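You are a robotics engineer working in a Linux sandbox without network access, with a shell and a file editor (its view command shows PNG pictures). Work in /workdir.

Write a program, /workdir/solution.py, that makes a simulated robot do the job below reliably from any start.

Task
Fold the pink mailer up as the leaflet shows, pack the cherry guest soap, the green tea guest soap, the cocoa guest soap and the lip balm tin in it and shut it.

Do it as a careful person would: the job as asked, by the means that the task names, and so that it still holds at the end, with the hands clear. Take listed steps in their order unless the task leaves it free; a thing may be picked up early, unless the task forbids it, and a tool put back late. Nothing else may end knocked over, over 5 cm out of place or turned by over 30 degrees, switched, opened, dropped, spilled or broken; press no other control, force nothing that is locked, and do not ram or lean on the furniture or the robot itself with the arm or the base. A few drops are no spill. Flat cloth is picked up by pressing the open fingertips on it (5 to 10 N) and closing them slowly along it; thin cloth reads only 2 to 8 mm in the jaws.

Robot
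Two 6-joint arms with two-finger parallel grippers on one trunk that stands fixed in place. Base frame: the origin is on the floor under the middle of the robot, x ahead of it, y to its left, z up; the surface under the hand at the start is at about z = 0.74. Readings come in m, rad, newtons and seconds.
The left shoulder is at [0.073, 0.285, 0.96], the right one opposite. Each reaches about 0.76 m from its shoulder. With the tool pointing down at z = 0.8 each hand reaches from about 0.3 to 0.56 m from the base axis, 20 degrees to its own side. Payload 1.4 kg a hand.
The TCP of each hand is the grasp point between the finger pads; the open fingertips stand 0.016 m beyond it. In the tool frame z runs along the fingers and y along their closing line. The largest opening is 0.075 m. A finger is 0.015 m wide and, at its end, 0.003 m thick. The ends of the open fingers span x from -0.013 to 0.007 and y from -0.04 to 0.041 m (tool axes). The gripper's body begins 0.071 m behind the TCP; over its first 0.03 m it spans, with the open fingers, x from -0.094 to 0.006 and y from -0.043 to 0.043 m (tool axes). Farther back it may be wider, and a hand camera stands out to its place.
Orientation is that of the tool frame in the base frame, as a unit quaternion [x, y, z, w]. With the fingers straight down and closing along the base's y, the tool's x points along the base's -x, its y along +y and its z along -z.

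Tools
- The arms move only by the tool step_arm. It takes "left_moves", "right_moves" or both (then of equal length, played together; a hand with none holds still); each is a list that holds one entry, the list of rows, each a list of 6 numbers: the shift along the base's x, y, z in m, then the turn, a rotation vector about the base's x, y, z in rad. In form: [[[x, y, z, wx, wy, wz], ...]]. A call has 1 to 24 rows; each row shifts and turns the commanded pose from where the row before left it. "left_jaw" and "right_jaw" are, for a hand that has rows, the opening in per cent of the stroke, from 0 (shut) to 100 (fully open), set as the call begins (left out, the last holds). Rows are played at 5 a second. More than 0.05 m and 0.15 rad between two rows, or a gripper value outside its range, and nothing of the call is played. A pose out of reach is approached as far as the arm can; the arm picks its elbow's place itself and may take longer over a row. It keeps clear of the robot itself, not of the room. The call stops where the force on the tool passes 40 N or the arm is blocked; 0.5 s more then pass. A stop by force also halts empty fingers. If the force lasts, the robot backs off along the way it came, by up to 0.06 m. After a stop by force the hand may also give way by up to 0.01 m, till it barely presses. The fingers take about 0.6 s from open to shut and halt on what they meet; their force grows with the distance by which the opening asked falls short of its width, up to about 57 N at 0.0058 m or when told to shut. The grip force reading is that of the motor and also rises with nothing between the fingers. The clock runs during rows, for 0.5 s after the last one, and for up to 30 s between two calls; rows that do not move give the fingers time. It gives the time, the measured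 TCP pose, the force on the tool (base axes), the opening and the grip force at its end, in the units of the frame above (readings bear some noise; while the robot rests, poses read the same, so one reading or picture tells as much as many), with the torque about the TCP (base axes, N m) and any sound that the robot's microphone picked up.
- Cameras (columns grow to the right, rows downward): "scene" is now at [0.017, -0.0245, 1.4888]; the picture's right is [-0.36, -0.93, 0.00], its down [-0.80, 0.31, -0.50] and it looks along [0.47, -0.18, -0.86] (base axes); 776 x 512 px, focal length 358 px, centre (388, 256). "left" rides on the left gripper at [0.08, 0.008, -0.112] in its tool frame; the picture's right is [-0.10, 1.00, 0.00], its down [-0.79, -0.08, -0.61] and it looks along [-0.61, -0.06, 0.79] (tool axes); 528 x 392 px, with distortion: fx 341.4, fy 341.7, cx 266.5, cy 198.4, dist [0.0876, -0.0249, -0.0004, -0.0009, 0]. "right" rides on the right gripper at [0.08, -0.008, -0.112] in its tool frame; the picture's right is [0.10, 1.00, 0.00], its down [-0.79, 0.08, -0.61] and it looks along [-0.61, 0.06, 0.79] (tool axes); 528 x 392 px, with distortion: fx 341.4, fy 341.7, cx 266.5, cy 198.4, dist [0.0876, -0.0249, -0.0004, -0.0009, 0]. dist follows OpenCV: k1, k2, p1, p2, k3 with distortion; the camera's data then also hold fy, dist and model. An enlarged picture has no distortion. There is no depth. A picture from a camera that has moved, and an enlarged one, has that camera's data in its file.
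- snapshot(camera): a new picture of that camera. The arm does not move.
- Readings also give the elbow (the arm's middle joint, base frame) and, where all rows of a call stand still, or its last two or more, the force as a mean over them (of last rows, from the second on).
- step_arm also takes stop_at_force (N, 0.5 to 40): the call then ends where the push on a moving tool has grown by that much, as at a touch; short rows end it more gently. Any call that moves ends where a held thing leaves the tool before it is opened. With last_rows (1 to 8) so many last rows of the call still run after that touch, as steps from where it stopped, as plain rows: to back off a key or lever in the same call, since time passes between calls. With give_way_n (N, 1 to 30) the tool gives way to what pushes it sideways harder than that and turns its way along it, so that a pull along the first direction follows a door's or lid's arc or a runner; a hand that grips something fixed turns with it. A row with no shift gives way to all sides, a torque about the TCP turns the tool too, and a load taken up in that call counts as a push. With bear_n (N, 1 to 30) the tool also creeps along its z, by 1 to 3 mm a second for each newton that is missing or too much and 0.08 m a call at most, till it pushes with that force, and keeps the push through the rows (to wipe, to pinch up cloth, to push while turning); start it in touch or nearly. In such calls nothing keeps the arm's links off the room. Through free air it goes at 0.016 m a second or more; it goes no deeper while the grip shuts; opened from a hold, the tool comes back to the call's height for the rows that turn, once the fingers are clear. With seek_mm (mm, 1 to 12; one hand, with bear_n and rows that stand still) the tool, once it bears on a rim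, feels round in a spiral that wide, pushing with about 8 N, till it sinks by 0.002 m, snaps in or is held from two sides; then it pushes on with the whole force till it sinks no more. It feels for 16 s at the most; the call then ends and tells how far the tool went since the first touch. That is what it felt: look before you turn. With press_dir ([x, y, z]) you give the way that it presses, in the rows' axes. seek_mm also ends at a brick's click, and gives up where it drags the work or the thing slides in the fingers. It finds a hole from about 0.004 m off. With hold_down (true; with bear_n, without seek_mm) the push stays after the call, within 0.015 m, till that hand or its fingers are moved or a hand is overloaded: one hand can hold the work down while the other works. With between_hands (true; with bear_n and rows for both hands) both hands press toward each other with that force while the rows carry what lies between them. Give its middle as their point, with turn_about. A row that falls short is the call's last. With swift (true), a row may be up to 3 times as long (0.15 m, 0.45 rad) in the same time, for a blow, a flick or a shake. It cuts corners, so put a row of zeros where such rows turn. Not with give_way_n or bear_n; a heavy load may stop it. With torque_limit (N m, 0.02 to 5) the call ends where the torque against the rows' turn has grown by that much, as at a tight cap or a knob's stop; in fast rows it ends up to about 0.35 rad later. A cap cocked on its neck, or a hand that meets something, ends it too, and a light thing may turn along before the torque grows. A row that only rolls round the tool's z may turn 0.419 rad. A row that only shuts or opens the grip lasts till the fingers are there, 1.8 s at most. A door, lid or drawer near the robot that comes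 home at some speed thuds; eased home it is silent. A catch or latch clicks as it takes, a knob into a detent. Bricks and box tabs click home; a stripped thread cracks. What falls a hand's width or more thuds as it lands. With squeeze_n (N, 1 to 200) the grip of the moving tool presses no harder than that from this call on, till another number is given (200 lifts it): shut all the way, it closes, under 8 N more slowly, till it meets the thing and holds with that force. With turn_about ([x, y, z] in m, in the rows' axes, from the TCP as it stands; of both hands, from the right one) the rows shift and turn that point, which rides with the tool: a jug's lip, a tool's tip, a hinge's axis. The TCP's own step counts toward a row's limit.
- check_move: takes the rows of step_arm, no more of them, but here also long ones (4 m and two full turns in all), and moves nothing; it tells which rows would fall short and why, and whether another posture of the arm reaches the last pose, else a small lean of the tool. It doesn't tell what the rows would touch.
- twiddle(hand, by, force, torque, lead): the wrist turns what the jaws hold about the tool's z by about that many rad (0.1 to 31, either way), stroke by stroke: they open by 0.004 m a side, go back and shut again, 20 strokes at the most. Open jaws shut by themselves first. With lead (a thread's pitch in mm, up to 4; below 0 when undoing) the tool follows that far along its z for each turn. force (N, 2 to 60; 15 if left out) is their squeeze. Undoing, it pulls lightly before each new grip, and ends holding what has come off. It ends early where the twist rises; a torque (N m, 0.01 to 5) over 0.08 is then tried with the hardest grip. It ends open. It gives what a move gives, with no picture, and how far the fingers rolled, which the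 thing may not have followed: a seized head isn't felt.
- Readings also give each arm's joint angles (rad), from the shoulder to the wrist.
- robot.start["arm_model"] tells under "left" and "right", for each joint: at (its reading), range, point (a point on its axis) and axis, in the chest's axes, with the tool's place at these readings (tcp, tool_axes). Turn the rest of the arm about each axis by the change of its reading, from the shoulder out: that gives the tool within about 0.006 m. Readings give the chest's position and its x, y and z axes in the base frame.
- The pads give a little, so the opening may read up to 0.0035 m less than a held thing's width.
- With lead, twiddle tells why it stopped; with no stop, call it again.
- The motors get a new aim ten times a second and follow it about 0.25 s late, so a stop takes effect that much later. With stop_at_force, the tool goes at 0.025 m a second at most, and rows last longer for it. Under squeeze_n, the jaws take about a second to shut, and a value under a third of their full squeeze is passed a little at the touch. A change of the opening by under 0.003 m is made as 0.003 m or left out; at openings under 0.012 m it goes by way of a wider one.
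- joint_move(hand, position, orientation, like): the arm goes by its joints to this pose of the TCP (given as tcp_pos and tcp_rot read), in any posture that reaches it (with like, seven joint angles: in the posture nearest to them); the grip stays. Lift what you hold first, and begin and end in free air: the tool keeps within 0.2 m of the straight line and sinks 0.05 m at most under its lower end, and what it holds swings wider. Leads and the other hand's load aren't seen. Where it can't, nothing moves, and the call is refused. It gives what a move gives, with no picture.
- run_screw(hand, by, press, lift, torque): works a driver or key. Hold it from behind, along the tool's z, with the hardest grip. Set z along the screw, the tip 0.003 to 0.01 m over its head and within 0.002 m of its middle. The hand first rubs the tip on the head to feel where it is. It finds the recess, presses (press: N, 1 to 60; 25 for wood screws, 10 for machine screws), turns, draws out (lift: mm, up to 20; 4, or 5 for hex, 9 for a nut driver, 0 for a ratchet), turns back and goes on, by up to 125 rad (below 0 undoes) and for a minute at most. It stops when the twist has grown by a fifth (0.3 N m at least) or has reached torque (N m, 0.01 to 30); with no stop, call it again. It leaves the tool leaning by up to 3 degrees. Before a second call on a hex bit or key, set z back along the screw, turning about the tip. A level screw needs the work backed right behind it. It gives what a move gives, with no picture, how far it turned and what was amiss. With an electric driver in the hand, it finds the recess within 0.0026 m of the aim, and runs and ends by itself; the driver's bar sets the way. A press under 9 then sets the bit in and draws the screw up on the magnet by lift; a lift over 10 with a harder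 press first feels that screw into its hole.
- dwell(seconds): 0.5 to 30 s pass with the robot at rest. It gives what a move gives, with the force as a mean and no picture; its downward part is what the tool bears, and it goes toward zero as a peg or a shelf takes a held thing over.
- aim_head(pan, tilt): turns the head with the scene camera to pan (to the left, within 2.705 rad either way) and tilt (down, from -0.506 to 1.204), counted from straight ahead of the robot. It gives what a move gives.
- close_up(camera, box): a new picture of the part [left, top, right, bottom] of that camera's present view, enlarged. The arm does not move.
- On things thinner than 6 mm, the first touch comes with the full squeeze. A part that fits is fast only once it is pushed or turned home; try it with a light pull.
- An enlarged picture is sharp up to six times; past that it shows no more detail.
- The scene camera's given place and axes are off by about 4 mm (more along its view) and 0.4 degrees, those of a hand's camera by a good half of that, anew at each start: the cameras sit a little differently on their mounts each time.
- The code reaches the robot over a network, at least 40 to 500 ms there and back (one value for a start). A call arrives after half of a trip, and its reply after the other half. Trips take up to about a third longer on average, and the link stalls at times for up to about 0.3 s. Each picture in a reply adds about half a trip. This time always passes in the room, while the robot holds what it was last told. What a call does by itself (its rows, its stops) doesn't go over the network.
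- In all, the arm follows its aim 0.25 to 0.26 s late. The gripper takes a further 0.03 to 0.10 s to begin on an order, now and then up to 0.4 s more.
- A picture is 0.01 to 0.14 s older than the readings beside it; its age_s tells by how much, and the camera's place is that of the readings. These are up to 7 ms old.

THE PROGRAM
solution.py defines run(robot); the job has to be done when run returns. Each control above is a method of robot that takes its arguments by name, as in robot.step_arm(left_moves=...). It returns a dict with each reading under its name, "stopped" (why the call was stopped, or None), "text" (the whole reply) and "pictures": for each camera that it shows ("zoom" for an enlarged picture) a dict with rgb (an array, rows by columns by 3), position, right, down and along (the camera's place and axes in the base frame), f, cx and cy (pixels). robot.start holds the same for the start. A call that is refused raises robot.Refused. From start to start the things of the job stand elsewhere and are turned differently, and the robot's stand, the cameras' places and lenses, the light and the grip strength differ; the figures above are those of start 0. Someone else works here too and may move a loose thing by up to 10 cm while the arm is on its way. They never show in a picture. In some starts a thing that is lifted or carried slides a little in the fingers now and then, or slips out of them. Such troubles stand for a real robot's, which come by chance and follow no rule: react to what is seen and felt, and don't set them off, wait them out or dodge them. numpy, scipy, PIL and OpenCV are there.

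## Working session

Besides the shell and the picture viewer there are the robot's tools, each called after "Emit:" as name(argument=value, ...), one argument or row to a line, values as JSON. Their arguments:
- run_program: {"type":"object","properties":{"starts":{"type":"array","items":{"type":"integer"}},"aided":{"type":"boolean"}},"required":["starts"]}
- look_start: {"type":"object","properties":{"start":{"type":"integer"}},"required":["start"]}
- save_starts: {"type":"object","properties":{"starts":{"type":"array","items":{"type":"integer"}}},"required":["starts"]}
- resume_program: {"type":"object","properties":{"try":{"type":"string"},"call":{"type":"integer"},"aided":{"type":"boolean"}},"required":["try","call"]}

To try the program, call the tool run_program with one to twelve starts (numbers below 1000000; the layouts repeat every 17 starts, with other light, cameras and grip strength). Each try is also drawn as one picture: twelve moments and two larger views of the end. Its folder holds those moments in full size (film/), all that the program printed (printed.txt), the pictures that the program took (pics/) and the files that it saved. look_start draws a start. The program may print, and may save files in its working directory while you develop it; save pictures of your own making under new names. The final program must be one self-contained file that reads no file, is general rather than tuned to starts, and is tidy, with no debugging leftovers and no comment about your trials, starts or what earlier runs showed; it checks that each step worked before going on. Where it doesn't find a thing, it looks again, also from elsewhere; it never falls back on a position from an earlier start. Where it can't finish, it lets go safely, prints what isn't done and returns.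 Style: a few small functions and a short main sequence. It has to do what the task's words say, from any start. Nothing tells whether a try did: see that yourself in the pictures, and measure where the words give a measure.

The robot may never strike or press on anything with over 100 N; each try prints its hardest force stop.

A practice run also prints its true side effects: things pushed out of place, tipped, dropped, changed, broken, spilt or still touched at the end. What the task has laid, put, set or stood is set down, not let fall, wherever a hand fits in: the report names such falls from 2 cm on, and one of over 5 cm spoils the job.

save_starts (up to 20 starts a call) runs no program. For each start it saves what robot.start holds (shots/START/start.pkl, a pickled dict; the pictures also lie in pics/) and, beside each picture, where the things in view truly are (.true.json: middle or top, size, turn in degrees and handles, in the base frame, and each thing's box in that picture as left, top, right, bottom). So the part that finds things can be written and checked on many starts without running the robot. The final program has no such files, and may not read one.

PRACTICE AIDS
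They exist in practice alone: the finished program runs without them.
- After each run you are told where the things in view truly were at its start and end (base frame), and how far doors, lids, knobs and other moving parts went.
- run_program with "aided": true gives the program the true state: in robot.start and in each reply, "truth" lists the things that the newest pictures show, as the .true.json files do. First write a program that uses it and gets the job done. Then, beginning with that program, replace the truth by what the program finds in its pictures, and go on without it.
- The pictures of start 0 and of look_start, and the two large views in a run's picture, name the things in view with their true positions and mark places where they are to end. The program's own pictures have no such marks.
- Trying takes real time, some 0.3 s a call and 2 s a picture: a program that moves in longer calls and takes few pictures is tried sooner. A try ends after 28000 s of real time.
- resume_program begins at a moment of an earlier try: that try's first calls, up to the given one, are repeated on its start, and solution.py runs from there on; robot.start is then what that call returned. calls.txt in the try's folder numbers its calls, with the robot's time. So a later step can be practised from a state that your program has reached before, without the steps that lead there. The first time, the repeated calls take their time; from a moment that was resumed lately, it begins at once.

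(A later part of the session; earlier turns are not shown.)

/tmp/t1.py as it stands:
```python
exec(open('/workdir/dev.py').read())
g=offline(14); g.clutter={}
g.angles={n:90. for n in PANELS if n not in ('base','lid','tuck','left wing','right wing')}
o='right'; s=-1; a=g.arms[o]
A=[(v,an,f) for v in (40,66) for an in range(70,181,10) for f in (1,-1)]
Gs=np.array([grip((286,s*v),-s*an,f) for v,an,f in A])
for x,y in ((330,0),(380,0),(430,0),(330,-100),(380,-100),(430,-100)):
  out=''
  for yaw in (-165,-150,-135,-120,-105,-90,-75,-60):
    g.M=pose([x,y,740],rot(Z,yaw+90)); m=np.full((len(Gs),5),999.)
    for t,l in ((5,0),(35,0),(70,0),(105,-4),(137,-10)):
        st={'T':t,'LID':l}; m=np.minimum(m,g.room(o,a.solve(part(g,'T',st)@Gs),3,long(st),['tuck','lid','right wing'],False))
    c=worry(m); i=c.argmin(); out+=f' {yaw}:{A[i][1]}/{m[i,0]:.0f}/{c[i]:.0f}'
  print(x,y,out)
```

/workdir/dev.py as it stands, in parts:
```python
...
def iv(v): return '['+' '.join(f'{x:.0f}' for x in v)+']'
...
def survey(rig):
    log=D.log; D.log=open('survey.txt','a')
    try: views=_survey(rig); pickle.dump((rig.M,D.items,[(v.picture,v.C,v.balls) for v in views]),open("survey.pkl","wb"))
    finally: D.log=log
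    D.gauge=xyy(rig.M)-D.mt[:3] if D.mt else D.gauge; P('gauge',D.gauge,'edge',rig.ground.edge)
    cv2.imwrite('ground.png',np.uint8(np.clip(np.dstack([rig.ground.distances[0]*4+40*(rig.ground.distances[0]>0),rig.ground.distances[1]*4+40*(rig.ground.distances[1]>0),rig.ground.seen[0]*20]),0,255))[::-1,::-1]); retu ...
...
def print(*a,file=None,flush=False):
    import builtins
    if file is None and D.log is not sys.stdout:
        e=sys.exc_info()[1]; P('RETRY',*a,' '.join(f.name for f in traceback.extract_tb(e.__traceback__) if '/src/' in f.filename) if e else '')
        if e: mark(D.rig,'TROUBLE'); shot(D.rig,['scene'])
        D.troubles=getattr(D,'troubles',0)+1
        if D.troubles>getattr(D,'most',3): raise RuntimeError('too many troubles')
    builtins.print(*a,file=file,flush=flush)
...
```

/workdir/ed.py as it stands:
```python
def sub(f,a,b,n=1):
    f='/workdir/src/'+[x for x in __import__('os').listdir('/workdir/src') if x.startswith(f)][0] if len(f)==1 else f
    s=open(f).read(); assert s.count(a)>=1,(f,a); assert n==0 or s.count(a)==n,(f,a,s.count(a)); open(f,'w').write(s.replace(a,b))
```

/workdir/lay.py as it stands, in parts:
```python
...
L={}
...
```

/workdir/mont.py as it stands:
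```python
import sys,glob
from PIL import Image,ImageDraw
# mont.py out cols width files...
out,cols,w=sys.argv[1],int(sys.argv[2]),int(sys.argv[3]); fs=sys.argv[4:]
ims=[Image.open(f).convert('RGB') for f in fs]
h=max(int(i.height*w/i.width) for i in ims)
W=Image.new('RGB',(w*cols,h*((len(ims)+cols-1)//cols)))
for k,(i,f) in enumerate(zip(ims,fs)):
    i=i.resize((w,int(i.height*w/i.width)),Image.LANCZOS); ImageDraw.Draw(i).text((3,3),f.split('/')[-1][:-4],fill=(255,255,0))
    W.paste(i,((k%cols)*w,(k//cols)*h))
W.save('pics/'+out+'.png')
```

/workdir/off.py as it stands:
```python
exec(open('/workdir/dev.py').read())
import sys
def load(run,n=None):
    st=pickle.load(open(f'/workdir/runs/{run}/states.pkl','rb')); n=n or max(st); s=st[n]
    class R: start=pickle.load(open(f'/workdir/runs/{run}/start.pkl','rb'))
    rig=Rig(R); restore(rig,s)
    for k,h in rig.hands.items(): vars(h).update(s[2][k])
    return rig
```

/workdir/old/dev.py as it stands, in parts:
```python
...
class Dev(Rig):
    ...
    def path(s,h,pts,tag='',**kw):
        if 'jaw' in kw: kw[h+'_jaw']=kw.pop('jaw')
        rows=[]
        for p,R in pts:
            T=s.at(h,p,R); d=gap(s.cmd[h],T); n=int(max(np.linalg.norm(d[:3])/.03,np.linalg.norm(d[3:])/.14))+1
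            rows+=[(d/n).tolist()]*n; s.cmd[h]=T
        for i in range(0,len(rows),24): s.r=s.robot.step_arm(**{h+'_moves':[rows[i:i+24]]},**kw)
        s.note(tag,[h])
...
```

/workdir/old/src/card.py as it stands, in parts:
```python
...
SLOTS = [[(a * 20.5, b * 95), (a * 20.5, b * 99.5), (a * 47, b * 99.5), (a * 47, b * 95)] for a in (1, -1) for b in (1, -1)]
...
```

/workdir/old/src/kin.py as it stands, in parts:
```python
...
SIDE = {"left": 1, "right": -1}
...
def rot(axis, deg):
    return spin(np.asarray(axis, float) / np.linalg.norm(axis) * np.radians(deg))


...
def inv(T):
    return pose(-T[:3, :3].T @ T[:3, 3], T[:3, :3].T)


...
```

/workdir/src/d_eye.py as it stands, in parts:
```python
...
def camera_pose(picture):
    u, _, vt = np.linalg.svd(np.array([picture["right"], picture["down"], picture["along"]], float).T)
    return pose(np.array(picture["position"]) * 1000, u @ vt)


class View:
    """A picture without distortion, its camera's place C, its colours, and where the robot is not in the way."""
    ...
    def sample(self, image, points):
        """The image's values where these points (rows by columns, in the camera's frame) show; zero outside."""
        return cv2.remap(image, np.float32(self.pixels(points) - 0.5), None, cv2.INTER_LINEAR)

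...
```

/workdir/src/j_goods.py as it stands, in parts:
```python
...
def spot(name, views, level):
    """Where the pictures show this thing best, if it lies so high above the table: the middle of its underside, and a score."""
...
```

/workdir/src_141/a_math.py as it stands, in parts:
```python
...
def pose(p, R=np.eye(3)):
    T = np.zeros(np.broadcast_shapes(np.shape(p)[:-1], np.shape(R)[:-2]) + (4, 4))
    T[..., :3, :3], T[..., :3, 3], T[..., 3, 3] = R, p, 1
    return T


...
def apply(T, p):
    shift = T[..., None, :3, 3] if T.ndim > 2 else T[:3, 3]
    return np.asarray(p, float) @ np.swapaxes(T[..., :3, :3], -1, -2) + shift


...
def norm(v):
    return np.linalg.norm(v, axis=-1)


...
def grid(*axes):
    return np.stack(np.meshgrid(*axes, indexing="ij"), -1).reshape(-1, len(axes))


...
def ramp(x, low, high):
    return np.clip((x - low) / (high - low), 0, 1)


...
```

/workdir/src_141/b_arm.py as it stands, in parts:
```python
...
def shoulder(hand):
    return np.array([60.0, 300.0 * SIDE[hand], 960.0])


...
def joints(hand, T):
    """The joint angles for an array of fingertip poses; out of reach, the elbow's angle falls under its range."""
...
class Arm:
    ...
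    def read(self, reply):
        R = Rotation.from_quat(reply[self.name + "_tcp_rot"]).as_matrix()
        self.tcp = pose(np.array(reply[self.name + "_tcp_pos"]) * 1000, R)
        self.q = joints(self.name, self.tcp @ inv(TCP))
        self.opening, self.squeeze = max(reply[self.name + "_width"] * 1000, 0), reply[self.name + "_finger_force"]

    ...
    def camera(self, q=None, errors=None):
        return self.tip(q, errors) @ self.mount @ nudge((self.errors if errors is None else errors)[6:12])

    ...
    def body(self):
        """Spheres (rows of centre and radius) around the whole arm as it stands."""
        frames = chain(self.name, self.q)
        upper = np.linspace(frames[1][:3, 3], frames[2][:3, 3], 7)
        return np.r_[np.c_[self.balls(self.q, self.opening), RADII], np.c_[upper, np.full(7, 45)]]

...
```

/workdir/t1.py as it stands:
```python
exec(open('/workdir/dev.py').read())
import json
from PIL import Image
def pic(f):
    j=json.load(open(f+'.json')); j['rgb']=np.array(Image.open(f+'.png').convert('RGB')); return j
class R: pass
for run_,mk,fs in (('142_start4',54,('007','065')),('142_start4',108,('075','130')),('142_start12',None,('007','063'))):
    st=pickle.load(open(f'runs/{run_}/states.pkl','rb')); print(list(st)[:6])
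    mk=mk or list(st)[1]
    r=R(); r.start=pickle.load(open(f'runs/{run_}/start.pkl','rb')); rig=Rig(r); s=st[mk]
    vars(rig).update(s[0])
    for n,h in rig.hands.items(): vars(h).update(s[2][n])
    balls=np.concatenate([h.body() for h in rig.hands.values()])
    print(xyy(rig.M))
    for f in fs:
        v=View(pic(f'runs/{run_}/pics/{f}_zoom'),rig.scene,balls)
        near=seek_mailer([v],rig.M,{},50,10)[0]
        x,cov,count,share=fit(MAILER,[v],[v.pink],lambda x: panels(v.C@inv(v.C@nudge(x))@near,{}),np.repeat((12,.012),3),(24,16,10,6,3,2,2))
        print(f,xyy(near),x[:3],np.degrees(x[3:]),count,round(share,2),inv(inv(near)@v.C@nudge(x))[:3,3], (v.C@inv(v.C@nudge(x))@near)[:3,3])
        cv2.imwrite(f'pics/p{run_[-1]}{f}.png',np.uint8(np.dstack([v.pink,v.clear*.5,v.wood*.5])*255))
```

View /workdir/pics/m.png

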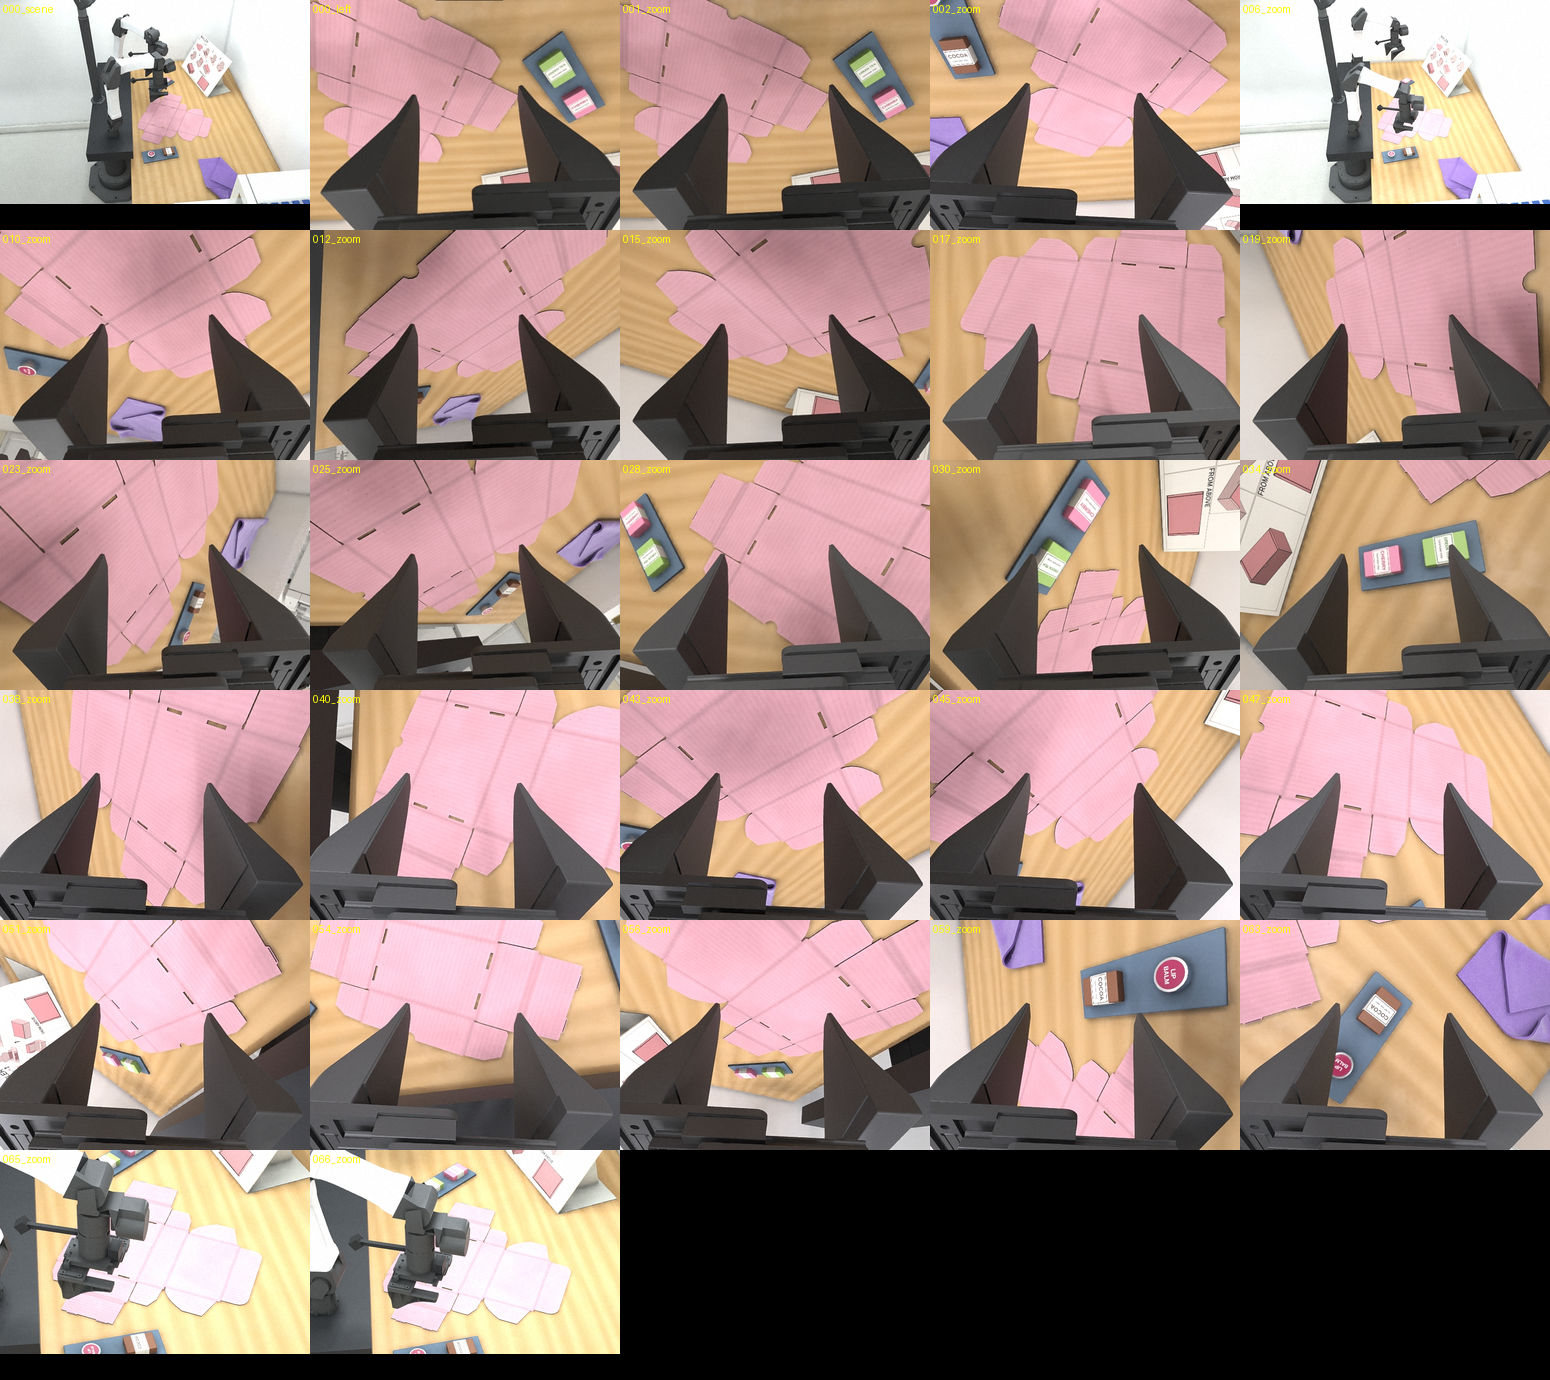

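```bash
cd /workdir; python3 - <<'E'
from ed import sub
sub('d',"""        self.pink = ramp(self.red + self.blue""","""        self.red[(picture["rgb"][..., 0] > 248) & (usual[2] > 5.32)] = 0.25
        self.pink = ramp(self.red + self.blue""")
sub('f',"norm(gap(inv(found[0][0]), inv(found[1][0]))[:3]) < 5","norm(gap(inv(found[0][0]), inv(found[1][0]))[:2]) < 5")
E
python3 t1.py; for s in 12 9; do grep -n -A400 '=== .* pack ' runs/142_start$s/log.txt | grep -v choose | tail -42 | cut -c1-170; done
```

```text
[0, 54, 57, 108, 111, 163]
[370.8 -61.5 -25.4]
007 [378.  -60.4 -27. ] [-7.9 -4.7  5.9] [-0.1  0.4  0.6] 218 0.85 [  53.3   94.5 1832.8] [374.5 -64.6 743. ]
065 [379.7 -56.8 -27. ] [-6.1 -8.6  8.6] [-0.2  0.4  0.6] 249 0.83 [  53.4   94.3 1833. ] [374.6 -64.3 743. ]
[0, 54, 57, 108, 111, 163]
[370.1 -61.  -25.3]
075 [379.  -56.4 -26.9] [-6.  -8.9  9.1] [-0.2  0.3  0.5] 250 0.83 [  53.4   94.2 1832.8] [374.6 -64.5 743.2]
130 [379.  -56.4 -26.9] [-6.1 -8.2  9.1] [-0.1  0.3  0.5] 248 0.82 [  53.4   94.3 1832.8] [374.6 -64.5 743.2]
[0, 50, 53, 103, 135, 152]
[318.3  44.5 -41.7]
007 [337.   39.9 -43.3] [-5.7 -5.9 10.4] [-0.1  0.3  0.3] 125 0.77 [ -86.1  129.7 1373.3] [327.4  34.8 741.6]
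063 [333.7  40.2 -44.1] [-10.5  -2.2  10.3] [-0.1  0.5  0.6] 119 0.73 [ -87.4  129.4 1370.6] [324.7  34.6 742.9]
306:=== 425 pack t=735 real=1655
310-RETRY Trouble: the lip balm tin is not where it was. attempt pack_goods pack pick require
311-=== 427 TROUBLE t=738 real=1659
312-430 let_go/withdraw r[-104 298 69]P[0 1 -3]w70.2/0 
313-431 let_go/withdraw r[-104 298 69]P[0 1 -3]w70.2/0 
314-432 let_go/withdraw r[-110 291 117]P[-0 -1 3]w70.2/0 
315-=== 433 take_stock t=747 real=1668
316-436 track  266/0.80 moved [-2 -2 -0] err [-0.7 -0.6 -0.5] rw2(1) lt88(81) L3(1) li92(98) lw2(1) T-2(-1) 
317:=== 438 pack t=751 real=1675
321-RETRY Trouble: the lip balm tin is not where it was. attempt pack_goods pack pick require
322-=== 440 TROUBLE t=754 real=1679
323-443 let_go/withdraw r[-102 298 67]P[0 0 1]w70.2/0 
324-444 let_go/withdraw r[-102 298 67]P[0 0 0]w70.2/0 
325-445 let_go/withdraw r[-103 298 115]P[2 0 6]w70.2/0 
326-=== 446 take_stock t=762 real=1688
327-449 track  277/0.82 moved [1 -0 0] err [-0.  -0.8 -0.5] rw2(1) lt88(81) L3(1) li92(98) lw3(1) T0(-1) 
328:=== 451 pack t=767 real=1695
332-RETRY Trouble: the lip balm tin is not where it was. attempt pack_goods pack pick require
333-=== 453 TROUBLE t=769 real=1698
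334-FAILED RuntimeError('too many troubles') (hand, name, width)
335-  File "/workdir/src/j_goods.py", line 88, in pick
336-    require(attempt < 3 and sight(hand.rig, name, look(hand.rig, hand)), f"the {name} is not where it was")
337-    ~~~~~~~^^^^^^^^^^^^^^^^^^^^^^^^^^^^^^^^^^^^^^^^^^^^^^^^^^^^^^^^^^^^^^^^^^^^^^^^^^^^^^^^^^^^^^^^^^^^^^^^
338-  File "/workdir/src/a_math.py", line 102, in require
339-    raise Trouble(complaint)
340-<run_path>.Trouble: the lip balm tin is not where it was
341-
342-During handling of the above exception, another exception occurred:
343-
344-Traceback (most recent call last):
345-  File "<string>", line 131, in session
346-  File "solution.py", line 6, in go
347-    P('BEND',BEND); whole(rig)
348-                    ~~~~~^^^^^
349-  File "<string>", line 121, in whole
350-  File "/workdir/src/z_main.py", line 100, in attempt
351-    print(f"Trouble: {trouble}.")
352-    ~~~~~^^^^^^^^^^^^^^^^^^^^^^^^
353-  File "<string>", line 117, in print
354-RuntimeError: too many troubles
355- attempt
356-=== 454 FAILED t=769 real=1699
357-493 track FAIL 45/0.80 moved [0 0 0] err [ 0.2 -2.9 -0.2] L4(-4) 
358-494 view_from/travel l[56 74 306]P[-4 2 2]w45.2/0 L=-1
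359-   LAG 0.17
360-498 track  135/0.75 moved [-1 2 -0] err [-0.3 -1.3 -0.5]  
361-500 arrive/travel l[46 29 226]P[-4 4 4]w44.8/0 L=-4
362-   LAG 0.21
363-502 track FAIL 45/0.82 moved [0 0 0] err [-0.3 -1.3 -0.5] L3(-4) 
364-503 view_from/travel l[36 38 251]P[-6 6 6]w45.2/0 L=-1
365-   LAG 0.23
366-507 track  168/0.84 moved [-1 -1 0] err [-0.8 -2.5 -0.3]  
367-512 track FAIL 49/0.73 moved [0 0 0] err [-0.8 -2.5 -0.3]  
368-513 view_from/travel l[41 62 305]P[-5 5 3]w45.2/0 L=0
369-   LAG 0.21
370-516 track  203/0.82 moved [-0 -0 0] err [-1.  -2.7 -0.2]  
371-RETRY Trouble: the mailer does not stay in its place. attempt close_box hold_tuck take arrive
372-=== 516 TROUBLE t=843 real=1767
373-FAILED RuntimeError('too many troubles') ^^^^^^^^^^^^
374-  File "/workdir/src/k_lid.py", line 11, in hold_tuck
375-    take(hand, "tuck", TUCK_GRIPS, states)
376-    ~~~~^^^^^^^^^^^^^^^^^^^^^^^^^^^^^^^^^^
377-  File "/workdir/src/g_moves.py", line 85, in take
378-    arrive(hand, keys[0])
379-    ~~~~~~^^^^^^^^^^^^^^^
380-  File "/workdir/src/f_sight.py", line 172, in arrive
381-    raise Trouble("the mailer does not stay in its place")
382-<run_path>.Trouble: the mailer does not stay in its place
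383-
384-During handling of the above exception, another exception occurred:
385-
386-Traceback (most recent call last):
387-  File "<string>", line 131, in session
388-  File "solution.py", line 6, in go
389-    P('BEND',BEND); whole(rig)
390-                    ~~~~~^^^^^
391-  File "<string>", line 121, in whole
392-  File "/workdir/src/z_main.py", line 100, in attempt
393-    print(f"Trouble: {trouble}.")
394-    ~~~~~^^^^^^^^^^^^^^^^^^^^^^^^
395-  File "<string>", line 117, in print
396-RuntimeError: too many troubles
397- attempt
398-=== 517 FAILED t=843 real=1769
```

```bash
cd /workdir; sed -n '/=== .* pack /,$p' runs/142_start9/log.txt | grep -v 'choose' | cut -c1-150 | tail -n +30 | head -110; ls runs/142_start12/pics | tail -30 | grep png | tr '\n' ' '
```

```text
RETRY Trouble: left hand out of reach, approached as far as the arm can. attempt pack_goods pack go play require
=== 354 TROUBLE t=606 real=1441
356 put_back/travel l[-2 51 41]P[-8 6 16]w50.2/0  M[388 -56 -18 0] cherr[443 -11 752 246 0]
360 clear_hands/put_back l[47 312 11]P[-5 -2 9]w50.2/0 
361 let_go/withdraw l[47 313 11]P[-6 -1 7]w49.8/0 
362 let_go/withdraw l[47 313 11]P[-6 -1 8]w49.8/0 
363 let_go/withdraw l[6 309 33]P[-14 -3 22]w50.2/0 
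=== 365 take_stock t=630 real=1470
368 track  209/0.82 moved [-6 6 1] err [ 0.5 -2.9 -0.1] lw5(1) L3(0) T6(-1) rw-2(1) 
=== 384 pack t=657 real=1502
387 pack/pick r[175 363 41]P[-0 -0 -2]w69.5/0 
388 pack/pick r[170 362 13]P[-0 -0 -2]w69.5/0 
389 pack/pick r[168 361 11]P[-0 -0 -1]w41.8/12 
390 pack/pick r[163 360 86]P[-0 -1 4]w41.8/12  cocoa[434 -450 831 25 2]
392 arrive/travel r[-56 255 169]P[-0 -2 5]w41.8/12  cocoa[261 -278 915 64 26]
393 arrive/travel r[26 53 99]P[-1 -0 3]w41.8/12  cocoa[396 -114 848 72 18]
395 track  152/0.78 moved [-0 2 -0] err [ 0.4 -0.8 -0.6] T5(-1) 
396 pack_goods/pack r[30 43 50]P[-0 -0 0]w41.8/12  cocoa[402 -105 798 71 19]
397 pack_goods/pack r[30 43 21]P[-0 0 0]w41.8/12  cocoa[402 -105 770 71 19]
398 pack_goods/pack r[26 50 10]P[-0 -0 -1]w41.8/12  green[376 -44 752 240 0] cocoa[396 -109 758 71 18]
399 pack_goods/pack r[28 49 11]P[-0 -0 -3]w50.5/0  cocoa[399 -110 752 72 0]
400 pack_goods/pack r[14 57 101]P[-3 -0 5]w50.5/0 
=== 405 pack t=695 real=1561
408 pack/pick r[249 295 42]P[-0 -1 -1]w69.5/0 
409 pack/pick r[248 289 13]P[-0 -1 -1]w69.5/0 
410 pack/pick r[249 288 10]P[-1 -1 1]w36.9/15 
411 pack/pick r[241 288 83]P[-1 -1 4]w36.9/15  lip b[522 -408 829 26 3]
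412 arrive/travel r[39 -160 338]P[-1 1 1]w36.9/14  lip b[473 73 1082 54 55]
413 arrive/travel r[-135 -93 199]P[-1 0 -1]w36.9/15  lip b[293 69 947 49 29]
414 arrive/travel r[-23 47 99]P[0 0 -2]w36.9/15  lip b[351 -93 849 37 1]
416 track  133/0.76 moved [-1 -0 0] err [-0.3 -0.9 -0.4] T6(-1) 
417 pack_goods/pack r[-23 51 42]P[0 0 -1]w36.9/14  lip b[349 -98 792 37 0]
418 pack_goods/pack r[-22 53 15]P[-0 0 -1]w36.9/14  lip b[350 -99 764 37 1]
419 pack_goods/pack r[-23 55 2]P[-0 -0 -1]w36.9/14  lip b[348 -101 752 38 1]
420 pack_goods/pack r[-23 54 3]P[-0 -0 -2]w46.0/0  M[385 -56 -19 0]
421 pack_goods/pack r[-25 59 100]P[-1 -0 5]w46.0/0 
RETRY Trouble: the lip balm tin is not found. attempt pack_goods pack find
=== 446 TROUBLE t=755 real=1644
=== 449 take_stock t=760 real=1649
452 track  222/0.76 moved [-2 -2 -0] err [ 0.6 -2.4  0.2] lw-2(1) L3(0) T3(-1) rw2(1) 
462 track FAIL 48/0.75 moved [0 0 0] err [ 0.6 -2.4  0.2]  
466 track  135/0.74 moved [-1 2 -0] err [-0.3  0.  -0.2]  
468 arrive/travel l[47 23 226]P[-5 5 4]w44.8/0 L=-4
   LAG 0.21
470 track FAIL 47/0.84 moved [0 0 0] err [-0.3  0.  -0.2] L3(-4) 
471 view_from/travel l[6 89 321]P[-8 7 9]w45.2/0 L=-1
   LAG 0.19
474 track  143/0.77 moved [-1 -2 -0] err [-1.  -2.2 -0.3]  
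478 track FAIL 49/0.82 moved [0 0 0] err [-1.  -2.2 -0.3]  
479 view_from/travel l[14 42 333]P[-7 7 5]w45.2/0 L=2
   LAG 0.25
482 track  141/0.77 moved [-0 -0 0] err [-1.1 -2.3 -0. ]  
RETRY Trouble: the mailer does not stay in its place. attempt close_box hold_tuck take arrive
=== 482 TROUBLE t=801 real=1706
=== 485 take_stock t=807 real=1712
488 track  205/0.85 moved [1 -1 -0] err [ 0.2 -2.9 -0.2] lw3(1) L4(2) T3(-0) rw0(1) 
491 arrive/travel l[46 25 229]P[-3 3 2]w44.8/0 L=-4
   LAG 0.19
493 track FAIL 45/0.80 moved [0 0 0] err [ 0.2 -2.9 -0.2] L4(-4) 
494 view_from/travel l[56 74 306]P[-4 2 2]w45.2/0 L=-1
   LAG 0.17
498 track  135/0.75 moved [-1 2 -0] err [-0.3 -1.3 -0.5]  
500 arrive/travel l[46 29 226]P[-4 4 4]w44.8/0 L=-4
   LAG 0.21
502 track FAIL 45/0.82 moved [0 0 0] err [-0.3 -1.3 -0.5] L3(-4) 
503 view_from/travel l[36 38 251]P[-6 6 6]w45.2/0 L=-1
   LAG 0.23
507 track  168/0.84 moved [-1 -1 0] err [-0.8 -2.5 -0.3]  
512 track FAIL 49/0.73 moved [0 0 0] err [-0.8 -2.5 -0.3]  
513 view_from/travel l[41 62 305]P[-5 5 3]w45.2/0 L=0
   LAG 0.21
516 track  203/0.82 moved [-0 -0 0] err [-1.  -2.7 -0.2]  
RETRY Trouble: the mailer does not stay in its place. attempt close_box hold_tuck take arrive
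=== 516 TROUBLE t=843 real=1767
FAILED RuntimeError('too many troubles') ^^^^^^^^^^^^
  File "/workdir/src/k_lid.py", line 11, in hold_tuck
    take(hand, "tuck", TUCK_GRIPS, states)
    ~~~~^^^^^^^^^^^^^^^^^^^^^^^^^^^^^^^^^^
  File "/workdir/src/g_moves.py", line 85, in take
    arrive(hand, keys[0])
    ~~~~~~^^^^^^^^^^^^^^^
  File "/workdir/src/f_sight.py", line 172, in arrive
    raise Trouble("the mailer does not stay in its place")
<run_path>.Trouble: the mailer does not stay in its place

During handling of the above exception, another exception occurred:

Traceback (most recent call last):
  File "<string>", line 131, in session
  File "solution.py", line 6, in go
    P('BEND',BEND); whole(rig)
                    ~~~~~^^^^^
  File "<string>", line 121, in whole
  File "/workdir/src/z_main.py", line 100, in attempt
    print(f"Trouble: {trouble}.")
    ~~~~~^^^^^^^^^^^^^^^^^^^^^^^^
  File "<string>", line 117, in print
RuntimeError: too many troubles
 attempt
=== 517 FAILED t=843 real=1769
468_zoom.png 474_zoom.png 476_zoom.png 479_zoom.png 480_zoom.png 487_zoom.png 488_zoom.png 490_zoom.png 492_zoom.png 493_zoom.png 500_zoom.png 501_zoom.png 503_zoom.png 505_zoom.png 506_zoom.png 
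```

```bash
cd /workdir; grep -B12 -A3 'RETRY.*out of reach' runs/142_start9/log.txt runs/142_start16/log.txt -h | cut -c1-520; grep -l 'out of reach' runs/*/log.txt | tr '\n' ' '
```

```text
343 pack/pick l[56 304 86]P[-1 -1 3]w42.2/12  green[540 202 828 -2 2]
344 arrive/travel l[124 70 298]P[-2 0 2]w42.2/12  green[529 -34 1037 -66 43]
345 arrive/travel l[39 50 319]P[-2 0 1]w42.2/13  green[443 -26 1060 -67 39]
346 arrive/travel l[-36 -19 211]P[1 -1 -1]w42.2/12  green[352 -65 955 258 27]
347 arrive/travel l[-23 7 103]P[-1 1 2]w42.2/12  green[373 -47 848 249 7]
349 track  59/0.65 moved [1 0 0] err [ 2.3 -3.2  0. ]  
350 pack_goods/pack l[-21 7 50]P[0 -0 -0]w42.2/12  green[376 -47 794 249 7]
351 pack_goods/pack l[-21 6 22]P[-0 -0 -0]w42.2/12  green[377 -48 767 248 7]
352 pack_goods/pack l[-17 6 15]P[0 -1 -4]w42.2/13  cherr[434 -30 752 250 0] green[380 -49 760 248 7]
   STOPPED l q[45 43 96 18 -24 -64] aim[45 45 96 20 -24 -64] ['left hand out of reach, approached as far as the arm can', "left joints allow a turn about the tool's z of"]
   CHECK every row is in reach
354 pack_goods/pack l[-16 5 17]P[0 0 0]w50.2/0  M[388 -60 -18 0] green[380 -49 752 249 0] STOP left hand out of reach, approached as far as the arm can
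RETRY Trouble: left hand out of reach, approached as far as the arm can. attempt pack_goods pack go play require
=== 354 TROUBLE t=606 real=1441
356 put_back/travel l[-2 51 41]P[-8 6 16]w50.2/0  M[388 -56 -18 0] cherr[443 -11 752 246 0]
360 clear_hands/put_back l[47 312 11]P[-5 -2 9]w50.2/0 
--
405 close_box/hold_tuck l[55 -24 211]P[-1 3 -6]w2.1/55 L=2 T=5
=== 405 fold_wing right t=696 real=1735
   sweep r 50>-100 50>-100 50>-100 50>-100 50>-100 50>-100 50>-100 50>-100 50>-100 60>-100 60>-100 60>-100 [26 179 79 10 32]
408 track  224/0.89 moved [1 -0 -0] err [-1.1  1.1 -0.3]  
409 fold_wing/push_round r[35 65 125]P[0 -1 0] rw=143
410 fold_wing/push_round r[35 65 125]P[0 -0 0] 
411 fold_wing/push_round r[34 142 175]P[-1 3 1] rw=83
414 track  240/0.91 moved [0 -1 -0] err [-1.1 -0.1 -0.3] rw83(83) 
415 let_go/withdraw l[52 -23 215]P[-1 2 0]w2.1/55 
   STOPPED l q[36 35 74 31 -50 -52] aim[36 36 72 33 -49 -52] ['left hand out of reach, approached as far as the arm can', "left joints allow a turn about the tool's z of"]
   CHECK every row is in reach
417 let_go/withdraw l[53 -23 216]P[0 0 0]w40.0/0 T=1 STOP left hand out of reach, approached as far as the arm can
RETRY Trouble: left hand out of reach, approached as far as the arm can. attempt close_box let_go withdraw go play require
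=== 417 TROUBLE t=717 real=1815
419 let_go/withdraw l[53 -23 216]P[-0 0 0]w40.0/0 
420 let_go/withdraw l[52 -23 216]P[0 -0 -0]w40.0/0 
runs/006_start14/log.txt runs/007_start14/log.txt runs/014_start14/log.txt runs/018_start14/log.txt runs/025_start14/log.txt runs/027_start14/log.txt runs/028_start14/log.txt runs/029_start14/log.txt runs/032_start14/log.txt runs/033_start14/log.txt runs/034_start14/log.txt runs/036_start14/log.txt runs/038_start14/log.txt runs/045_start14/log.txt runs/047_start14/log.txt runs/048_start14/log.txt runs/051_start14/log.txt runs/052_start14/log.txt runs/061_start14/log.txt runs/062_start14/log.txt runs/067_start14/log.txt runs/070_start14/log.txt runs/076_start14/log.txt runs/107_start14/log.txt runs/108_start14/log.txt runs/109_start14/log.txt runs/111_start14/log.txt runs/113_start14/log.txt runs/117_start14/log.txt runs/121_start0/log.txt runs/124_start9/log.txt runs/125_start9/log.txt runs/133_start10/log.txt runs/141_start2/log.txt runs/141_start8/log.txt runs/142_start16/log.txt runs/142_start9/log.txt 
```

```bash
cd /workdir; cat >> off.py <<'E'
import json
from PIL import Image
def pic(f):
    j=json.load(open(f[:-4]+'.json')); j['rgb']=np.array(Image.open(f).convert('RGB')); return j
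def handview(rig,f):
    p=pic(f); C=camera_pose(p)
    if p['rgb'].shape[1]>600: return View(p,rig.scene,np.zeros((0,4)))
    def err(h): q=joints(h.name,C@inv(h.mount)); return np.maximum(np.maximum(LOW-q,q-HIGH),0).sum()+0.001*norm(C[:3,3]-shoulder(h.name))/500
    h=min(rig.hands.values(),key=err) if not hasattr(rig,'force') else rig.hands[rig.force]
    h.q=joints(h.name,C@inv(h.mount)); v=View(p,h.camera(),h.body()); v.hand=h.name; return v
E
cat > t3.py <<'E'
exec(open('/workdir/off.py').read())
import sys
out=[]
for run_,mk,hand,lo,hi in (('142_start12',425,'right',470,510),('142_start9',446,'right',455,500)):
    rig=load(run_,mk); rig.force=hand; print(rig.goods[TIN][:3,3])
    for f in sorted(glob.glob(f'runs/{run_}/pics/*_zoom.png')):
        if lo<=int(f[-12:-9])<=hi and Image.open(f).size[0]<600:
            v=handview(rig,f); r=[spot(TIN,[v],l) for l in (BOARD,CARD)]
            print(f[-12:],*[f'{iv(T[:3,3])} {s:.2f}' for T,s in r]); out.append(f)
os.system('python3 mont.py m 6 260 '+' '.join(out))
E
python3 t3.py
```

```text
[ 330. -310.  748.]
474_zoom.png [405 28 748] 0.24 [408 32 743] 0.22
476_zoom.png [330 -310 748] 0.52 [330 -310 743] 0.53
479_zoom.png [330 -308 748] 0.24 [330 -305 743] 0.18
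487_zoom.png [300 -132 748] 0.13 [302 -135 743] 0.14
490_zoom.png [330 -305 748] 1.02 [332 -302 743] 1.04
492_zoom.png [330 -308 748] 0.31 [332 -305 743] 0.30
500_zoom.png [248 -450 748] 0.34 [245 -460 743] 0.33
503_zoom.png [330 -305 748] 1.00 [332 -308 743] 1.02
505_zoom.png [330 -308 748] 0.25 [332 -308 743] 0.25
[ 334.1 -103.   743. ]
455_zoom.png [508 -418 748] 0.84 [510 -418 743] 0.84
457_zoom.png [510 -415 748] 0.58 [512 -410 743] 0.56
465_zoom.png [418 -50 748] 0.48 [422 -48 743] 0.44
472_zoom.png [418 -50 748] 0.30 [420 -48 743] 0.33
474_zoom.png [412 -45 748] 0.24 [410 -40 743] 0.21
476_zoom.png [410 -55 748] 0.39 [330 -105 743] 0.41
479_zoom.png [245 -282 748] 0.21 [248 -290 743] 0.23
481_zoom.png [410 -50 748] 0.33 [412 -48 743] 0.31
483_zoom.png [150 -510 748] 0.02 [322 -692 743] 0.02
485_zoom.png [335 -30 748] 0.03 [400 -148 743] 0.03
487_zoom.png [150 -750 748] 0.00 [150 -750 743] 0.00
489_zoom.png [535 -155 748] 0.00 [150 -288 743] 0.00
491_zoom.png [150 -750 748] 0.00 [150 -750 743] 0.00
493_zoom.png [740 -512 748] 0.00 [495 -170 743] 0.00
495_zoom.png [150 -750 748] 0.00 [150 -750 743] 0.00
497_zoom.png [150 -750 748] 0.00 [150 -750 743] 0.00
```

View /workdir/pics/m.png

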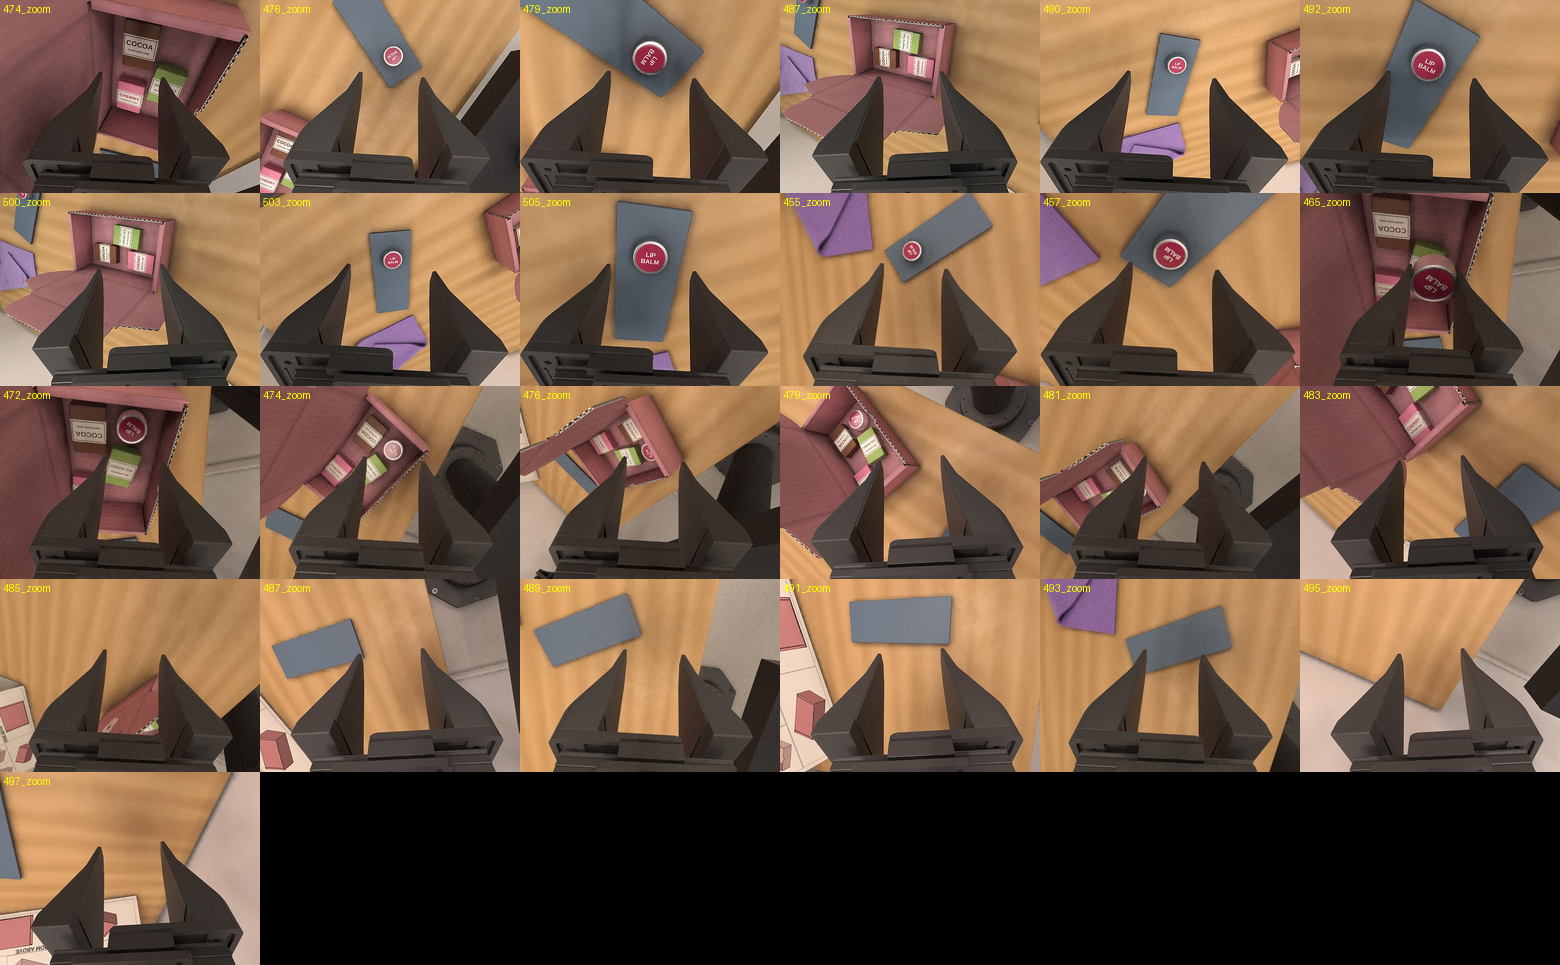

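```bash
cd /workdir; cat gdata.py | head -40; ls runs | grep -E '^1(3[0-9]|4[0-9])_' | tr '\n' ' '; cat runs/142_start9/pics/472_zoom.json; ls runs/142_start9/pics | grep -v zoom | head
```

```text
exec(open('/workdir/dev.py').read())
from lay import L
def sets():
    """(label, views, true poses with the origin in the middle of the underside)"""
    for run in sorted(glob.glob('/workdir/runs/1[3-9][0-9]_start*/survey.pkl')):
        n=int(run.split('start')[1].split('/')[0])
        M,items,vs=pickle.load(open(run,'rb')); t=L[n%17]['pink mailer']
        G=M@inv(pose([*np.array(t['centre'][:2])*1e3,740],rot(Z,t['yaw']+90)))
        yield run.split('/')[-2],[View(*v) for v in vs],{k:G@pose(np.array(v[:3])-9*Z,rot(Z,v[3])) for k,v in items.items() if 'board' not in k},M
130_start14 131_start14 132_start14 133_start0 133_start1 133_start10 133_start2 134_start14 135_start14 136_start1 137_start0 137_start1 137_start10 137_start2 138_start2 139_start1 139_start10 139_start2 139_start5 140_start2 141_start0 141_start10 141_start13 141_start15 141_start2 141_start3 141_start5 141_start8 142_start0 142_start1 142_start10 142_start11 142_start12 142_start14 142_start15 142_start16 142_start4 142_start6 142_start7 142_start9 {"position": [0.3208, -0.1835, 0.9597], "right": [-0.9814, 0.1886, -0.0365], "down": [0.1069, 0.6939, 0.7121], "along": [0.1597, 0.695, -0.7012], "f": 351.2, "cx": 265.8, "cy": 198.3, "age_s": 0.039}000_left.json
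000_left.png
000_right.json
000_right.png
000_scene.json
000_scene.png
```

```bash
cd /workdir; cat > gd2.py <<'E'
exec(open('/workdir/off.py').read())
from lay import L
data=[]
for d in sorted(glob.glob('/workdir/runs/1[3-9][0-9]_start*')):
    run_=d.split('/')[-1]
    if not os.path.exists(d+'/survey.pkl') or '=== ' not in open(d+'/log.txt').read(): continue
    log=open(d+'/log.txt').read()
    if ' pack t=' not in log: continue
    n=int(run_.split('start')[1]); M,items,_=pickle.load(open(d+'/survey.pkl','rb')); t=L[n%17]['pink mailer']
    G=M@inv(pose([*np.array(t['centre'][:2])*1e3,740],rot(Z,t['yaw']+90)))
    st=pickle.load(open(d+'/states.pkl','rb')); first=int(re.search(r'=== (\d+) pack t',log)[1])
    end=re.search(r'=== (\d+) fold_wing',log); end=int(end[1]) if end else 9999
    rig=load(run_,first)
    calls=[int(l.split()[0]) for l in open(d+'/calls.txt') if 'close_up' in l]; fs=sorted(glob.glob(d+'/pics/*_zoom.png'))
    ident={h:[pic(fs[i])[k] for k in ('f','cx','cy')] for i,h in enumerate(SIDE)}
    ch=[(int(l.split()[0]),m[1],[float(x) for x in m[2].split()]) for l in log.split('\n') for m in re.finditer(r' (cherr|green|cocoa|lip b)\[(.*?)\]',l) if l[0].isdigit()]
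    k0=len(data)
    for c,f in zip(calls,fs):
        if not first-6<c<end: continue
        p=pic(f)
        if p['rgb'].shape[1]>600: continue
        key_=[p[k] for k in ('f','cx','cy')]; hs=[h for h in SIDE if ident[h]==key_]
        if len(hs)==1: rig.force=hs[0]
        elif hasattr(rig,'force'): del rig.force
        v=handview(rig,f)
        cur={k:list(x) for k,x in items.items() if k in SLOTS}
        for cn,nm,val in ch:
            if cn<=c:
                for k in cur:
                    if k[:5]==nm: cur[k]=val
        mk=max(k for k in st if k<=max(c,first))
        data.append((f,(v.picture,v.C,v.balls),{k:G@pose(np.array(x[:3])-9*Z,rot(Z,x[3])) for k,x in cur.items()},st[mk][0]['M']))
    print(run_,len(data)-k0,ident['left']==ident['right'])
pickle.dump(data,open('gd2.pkl','wb'))
E
python3 gd2.py; cat > t4.py <<'E'
exec(open('/workdir/dev.py').read())
data=pickle.load(open('gd2.pkl','rb')); tiles=[]; rows=[]
for f,v,tr,M in data:
    v=View(*v); T=tr[TIN]
    if T[2,3]>752: continue
    pts=apply(inv(v.C),grid(np.arange(-32,32,.8),np.arange(-32,32,.8),[18]).reshape(80,80,3)+T[:3,3])
    if v.sample(v.free,pts)[20:60,20:60].mean()<.9: continue
    rgb=v.sample(v.picture['rgb'],pts); r=norm(grid(np.arange(-32,32,.8),np.arange(-32,32,.8))).reshape(80,80)
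    c=[np.median(v.sample(im,pts)[r<12]) for im in (v.red,v.blue,v.light)]
    t=np.zeros((104,80,3),np.uint8); t[:80]=rgb; cv2.putText(t,f'{c[0]:.2f} {c[1]:.2f}',(0,90),0,.36,(255,255,255)); cv2.putText(t,f'{c[2]:.2f} {len(tiles)}',(0,102),0,.36,(255,255,0)); tiles.append(t)
while len(tiles)%16: tiles.append(0*t)
im=np.vstack([np.hstack(tiles[i:i+16]) for i in range(0,len(tiles),16)]); cv2.imwrite('pics/m.png',cv2.resize(im[...,::-1],None,fx=1.2,fy=1.2))
E
python3 t4.py
```

```text
141_start13 22 True
141_start8 22 True
142_start0 25 True
142_start1 21 True
142_start10 21 True
142_start11 20 True
142_start12 21 True
142_start14 20 True
142_start15 30 True
142_start16 22 True
142_start7 21 True
142_start9 52 True
```

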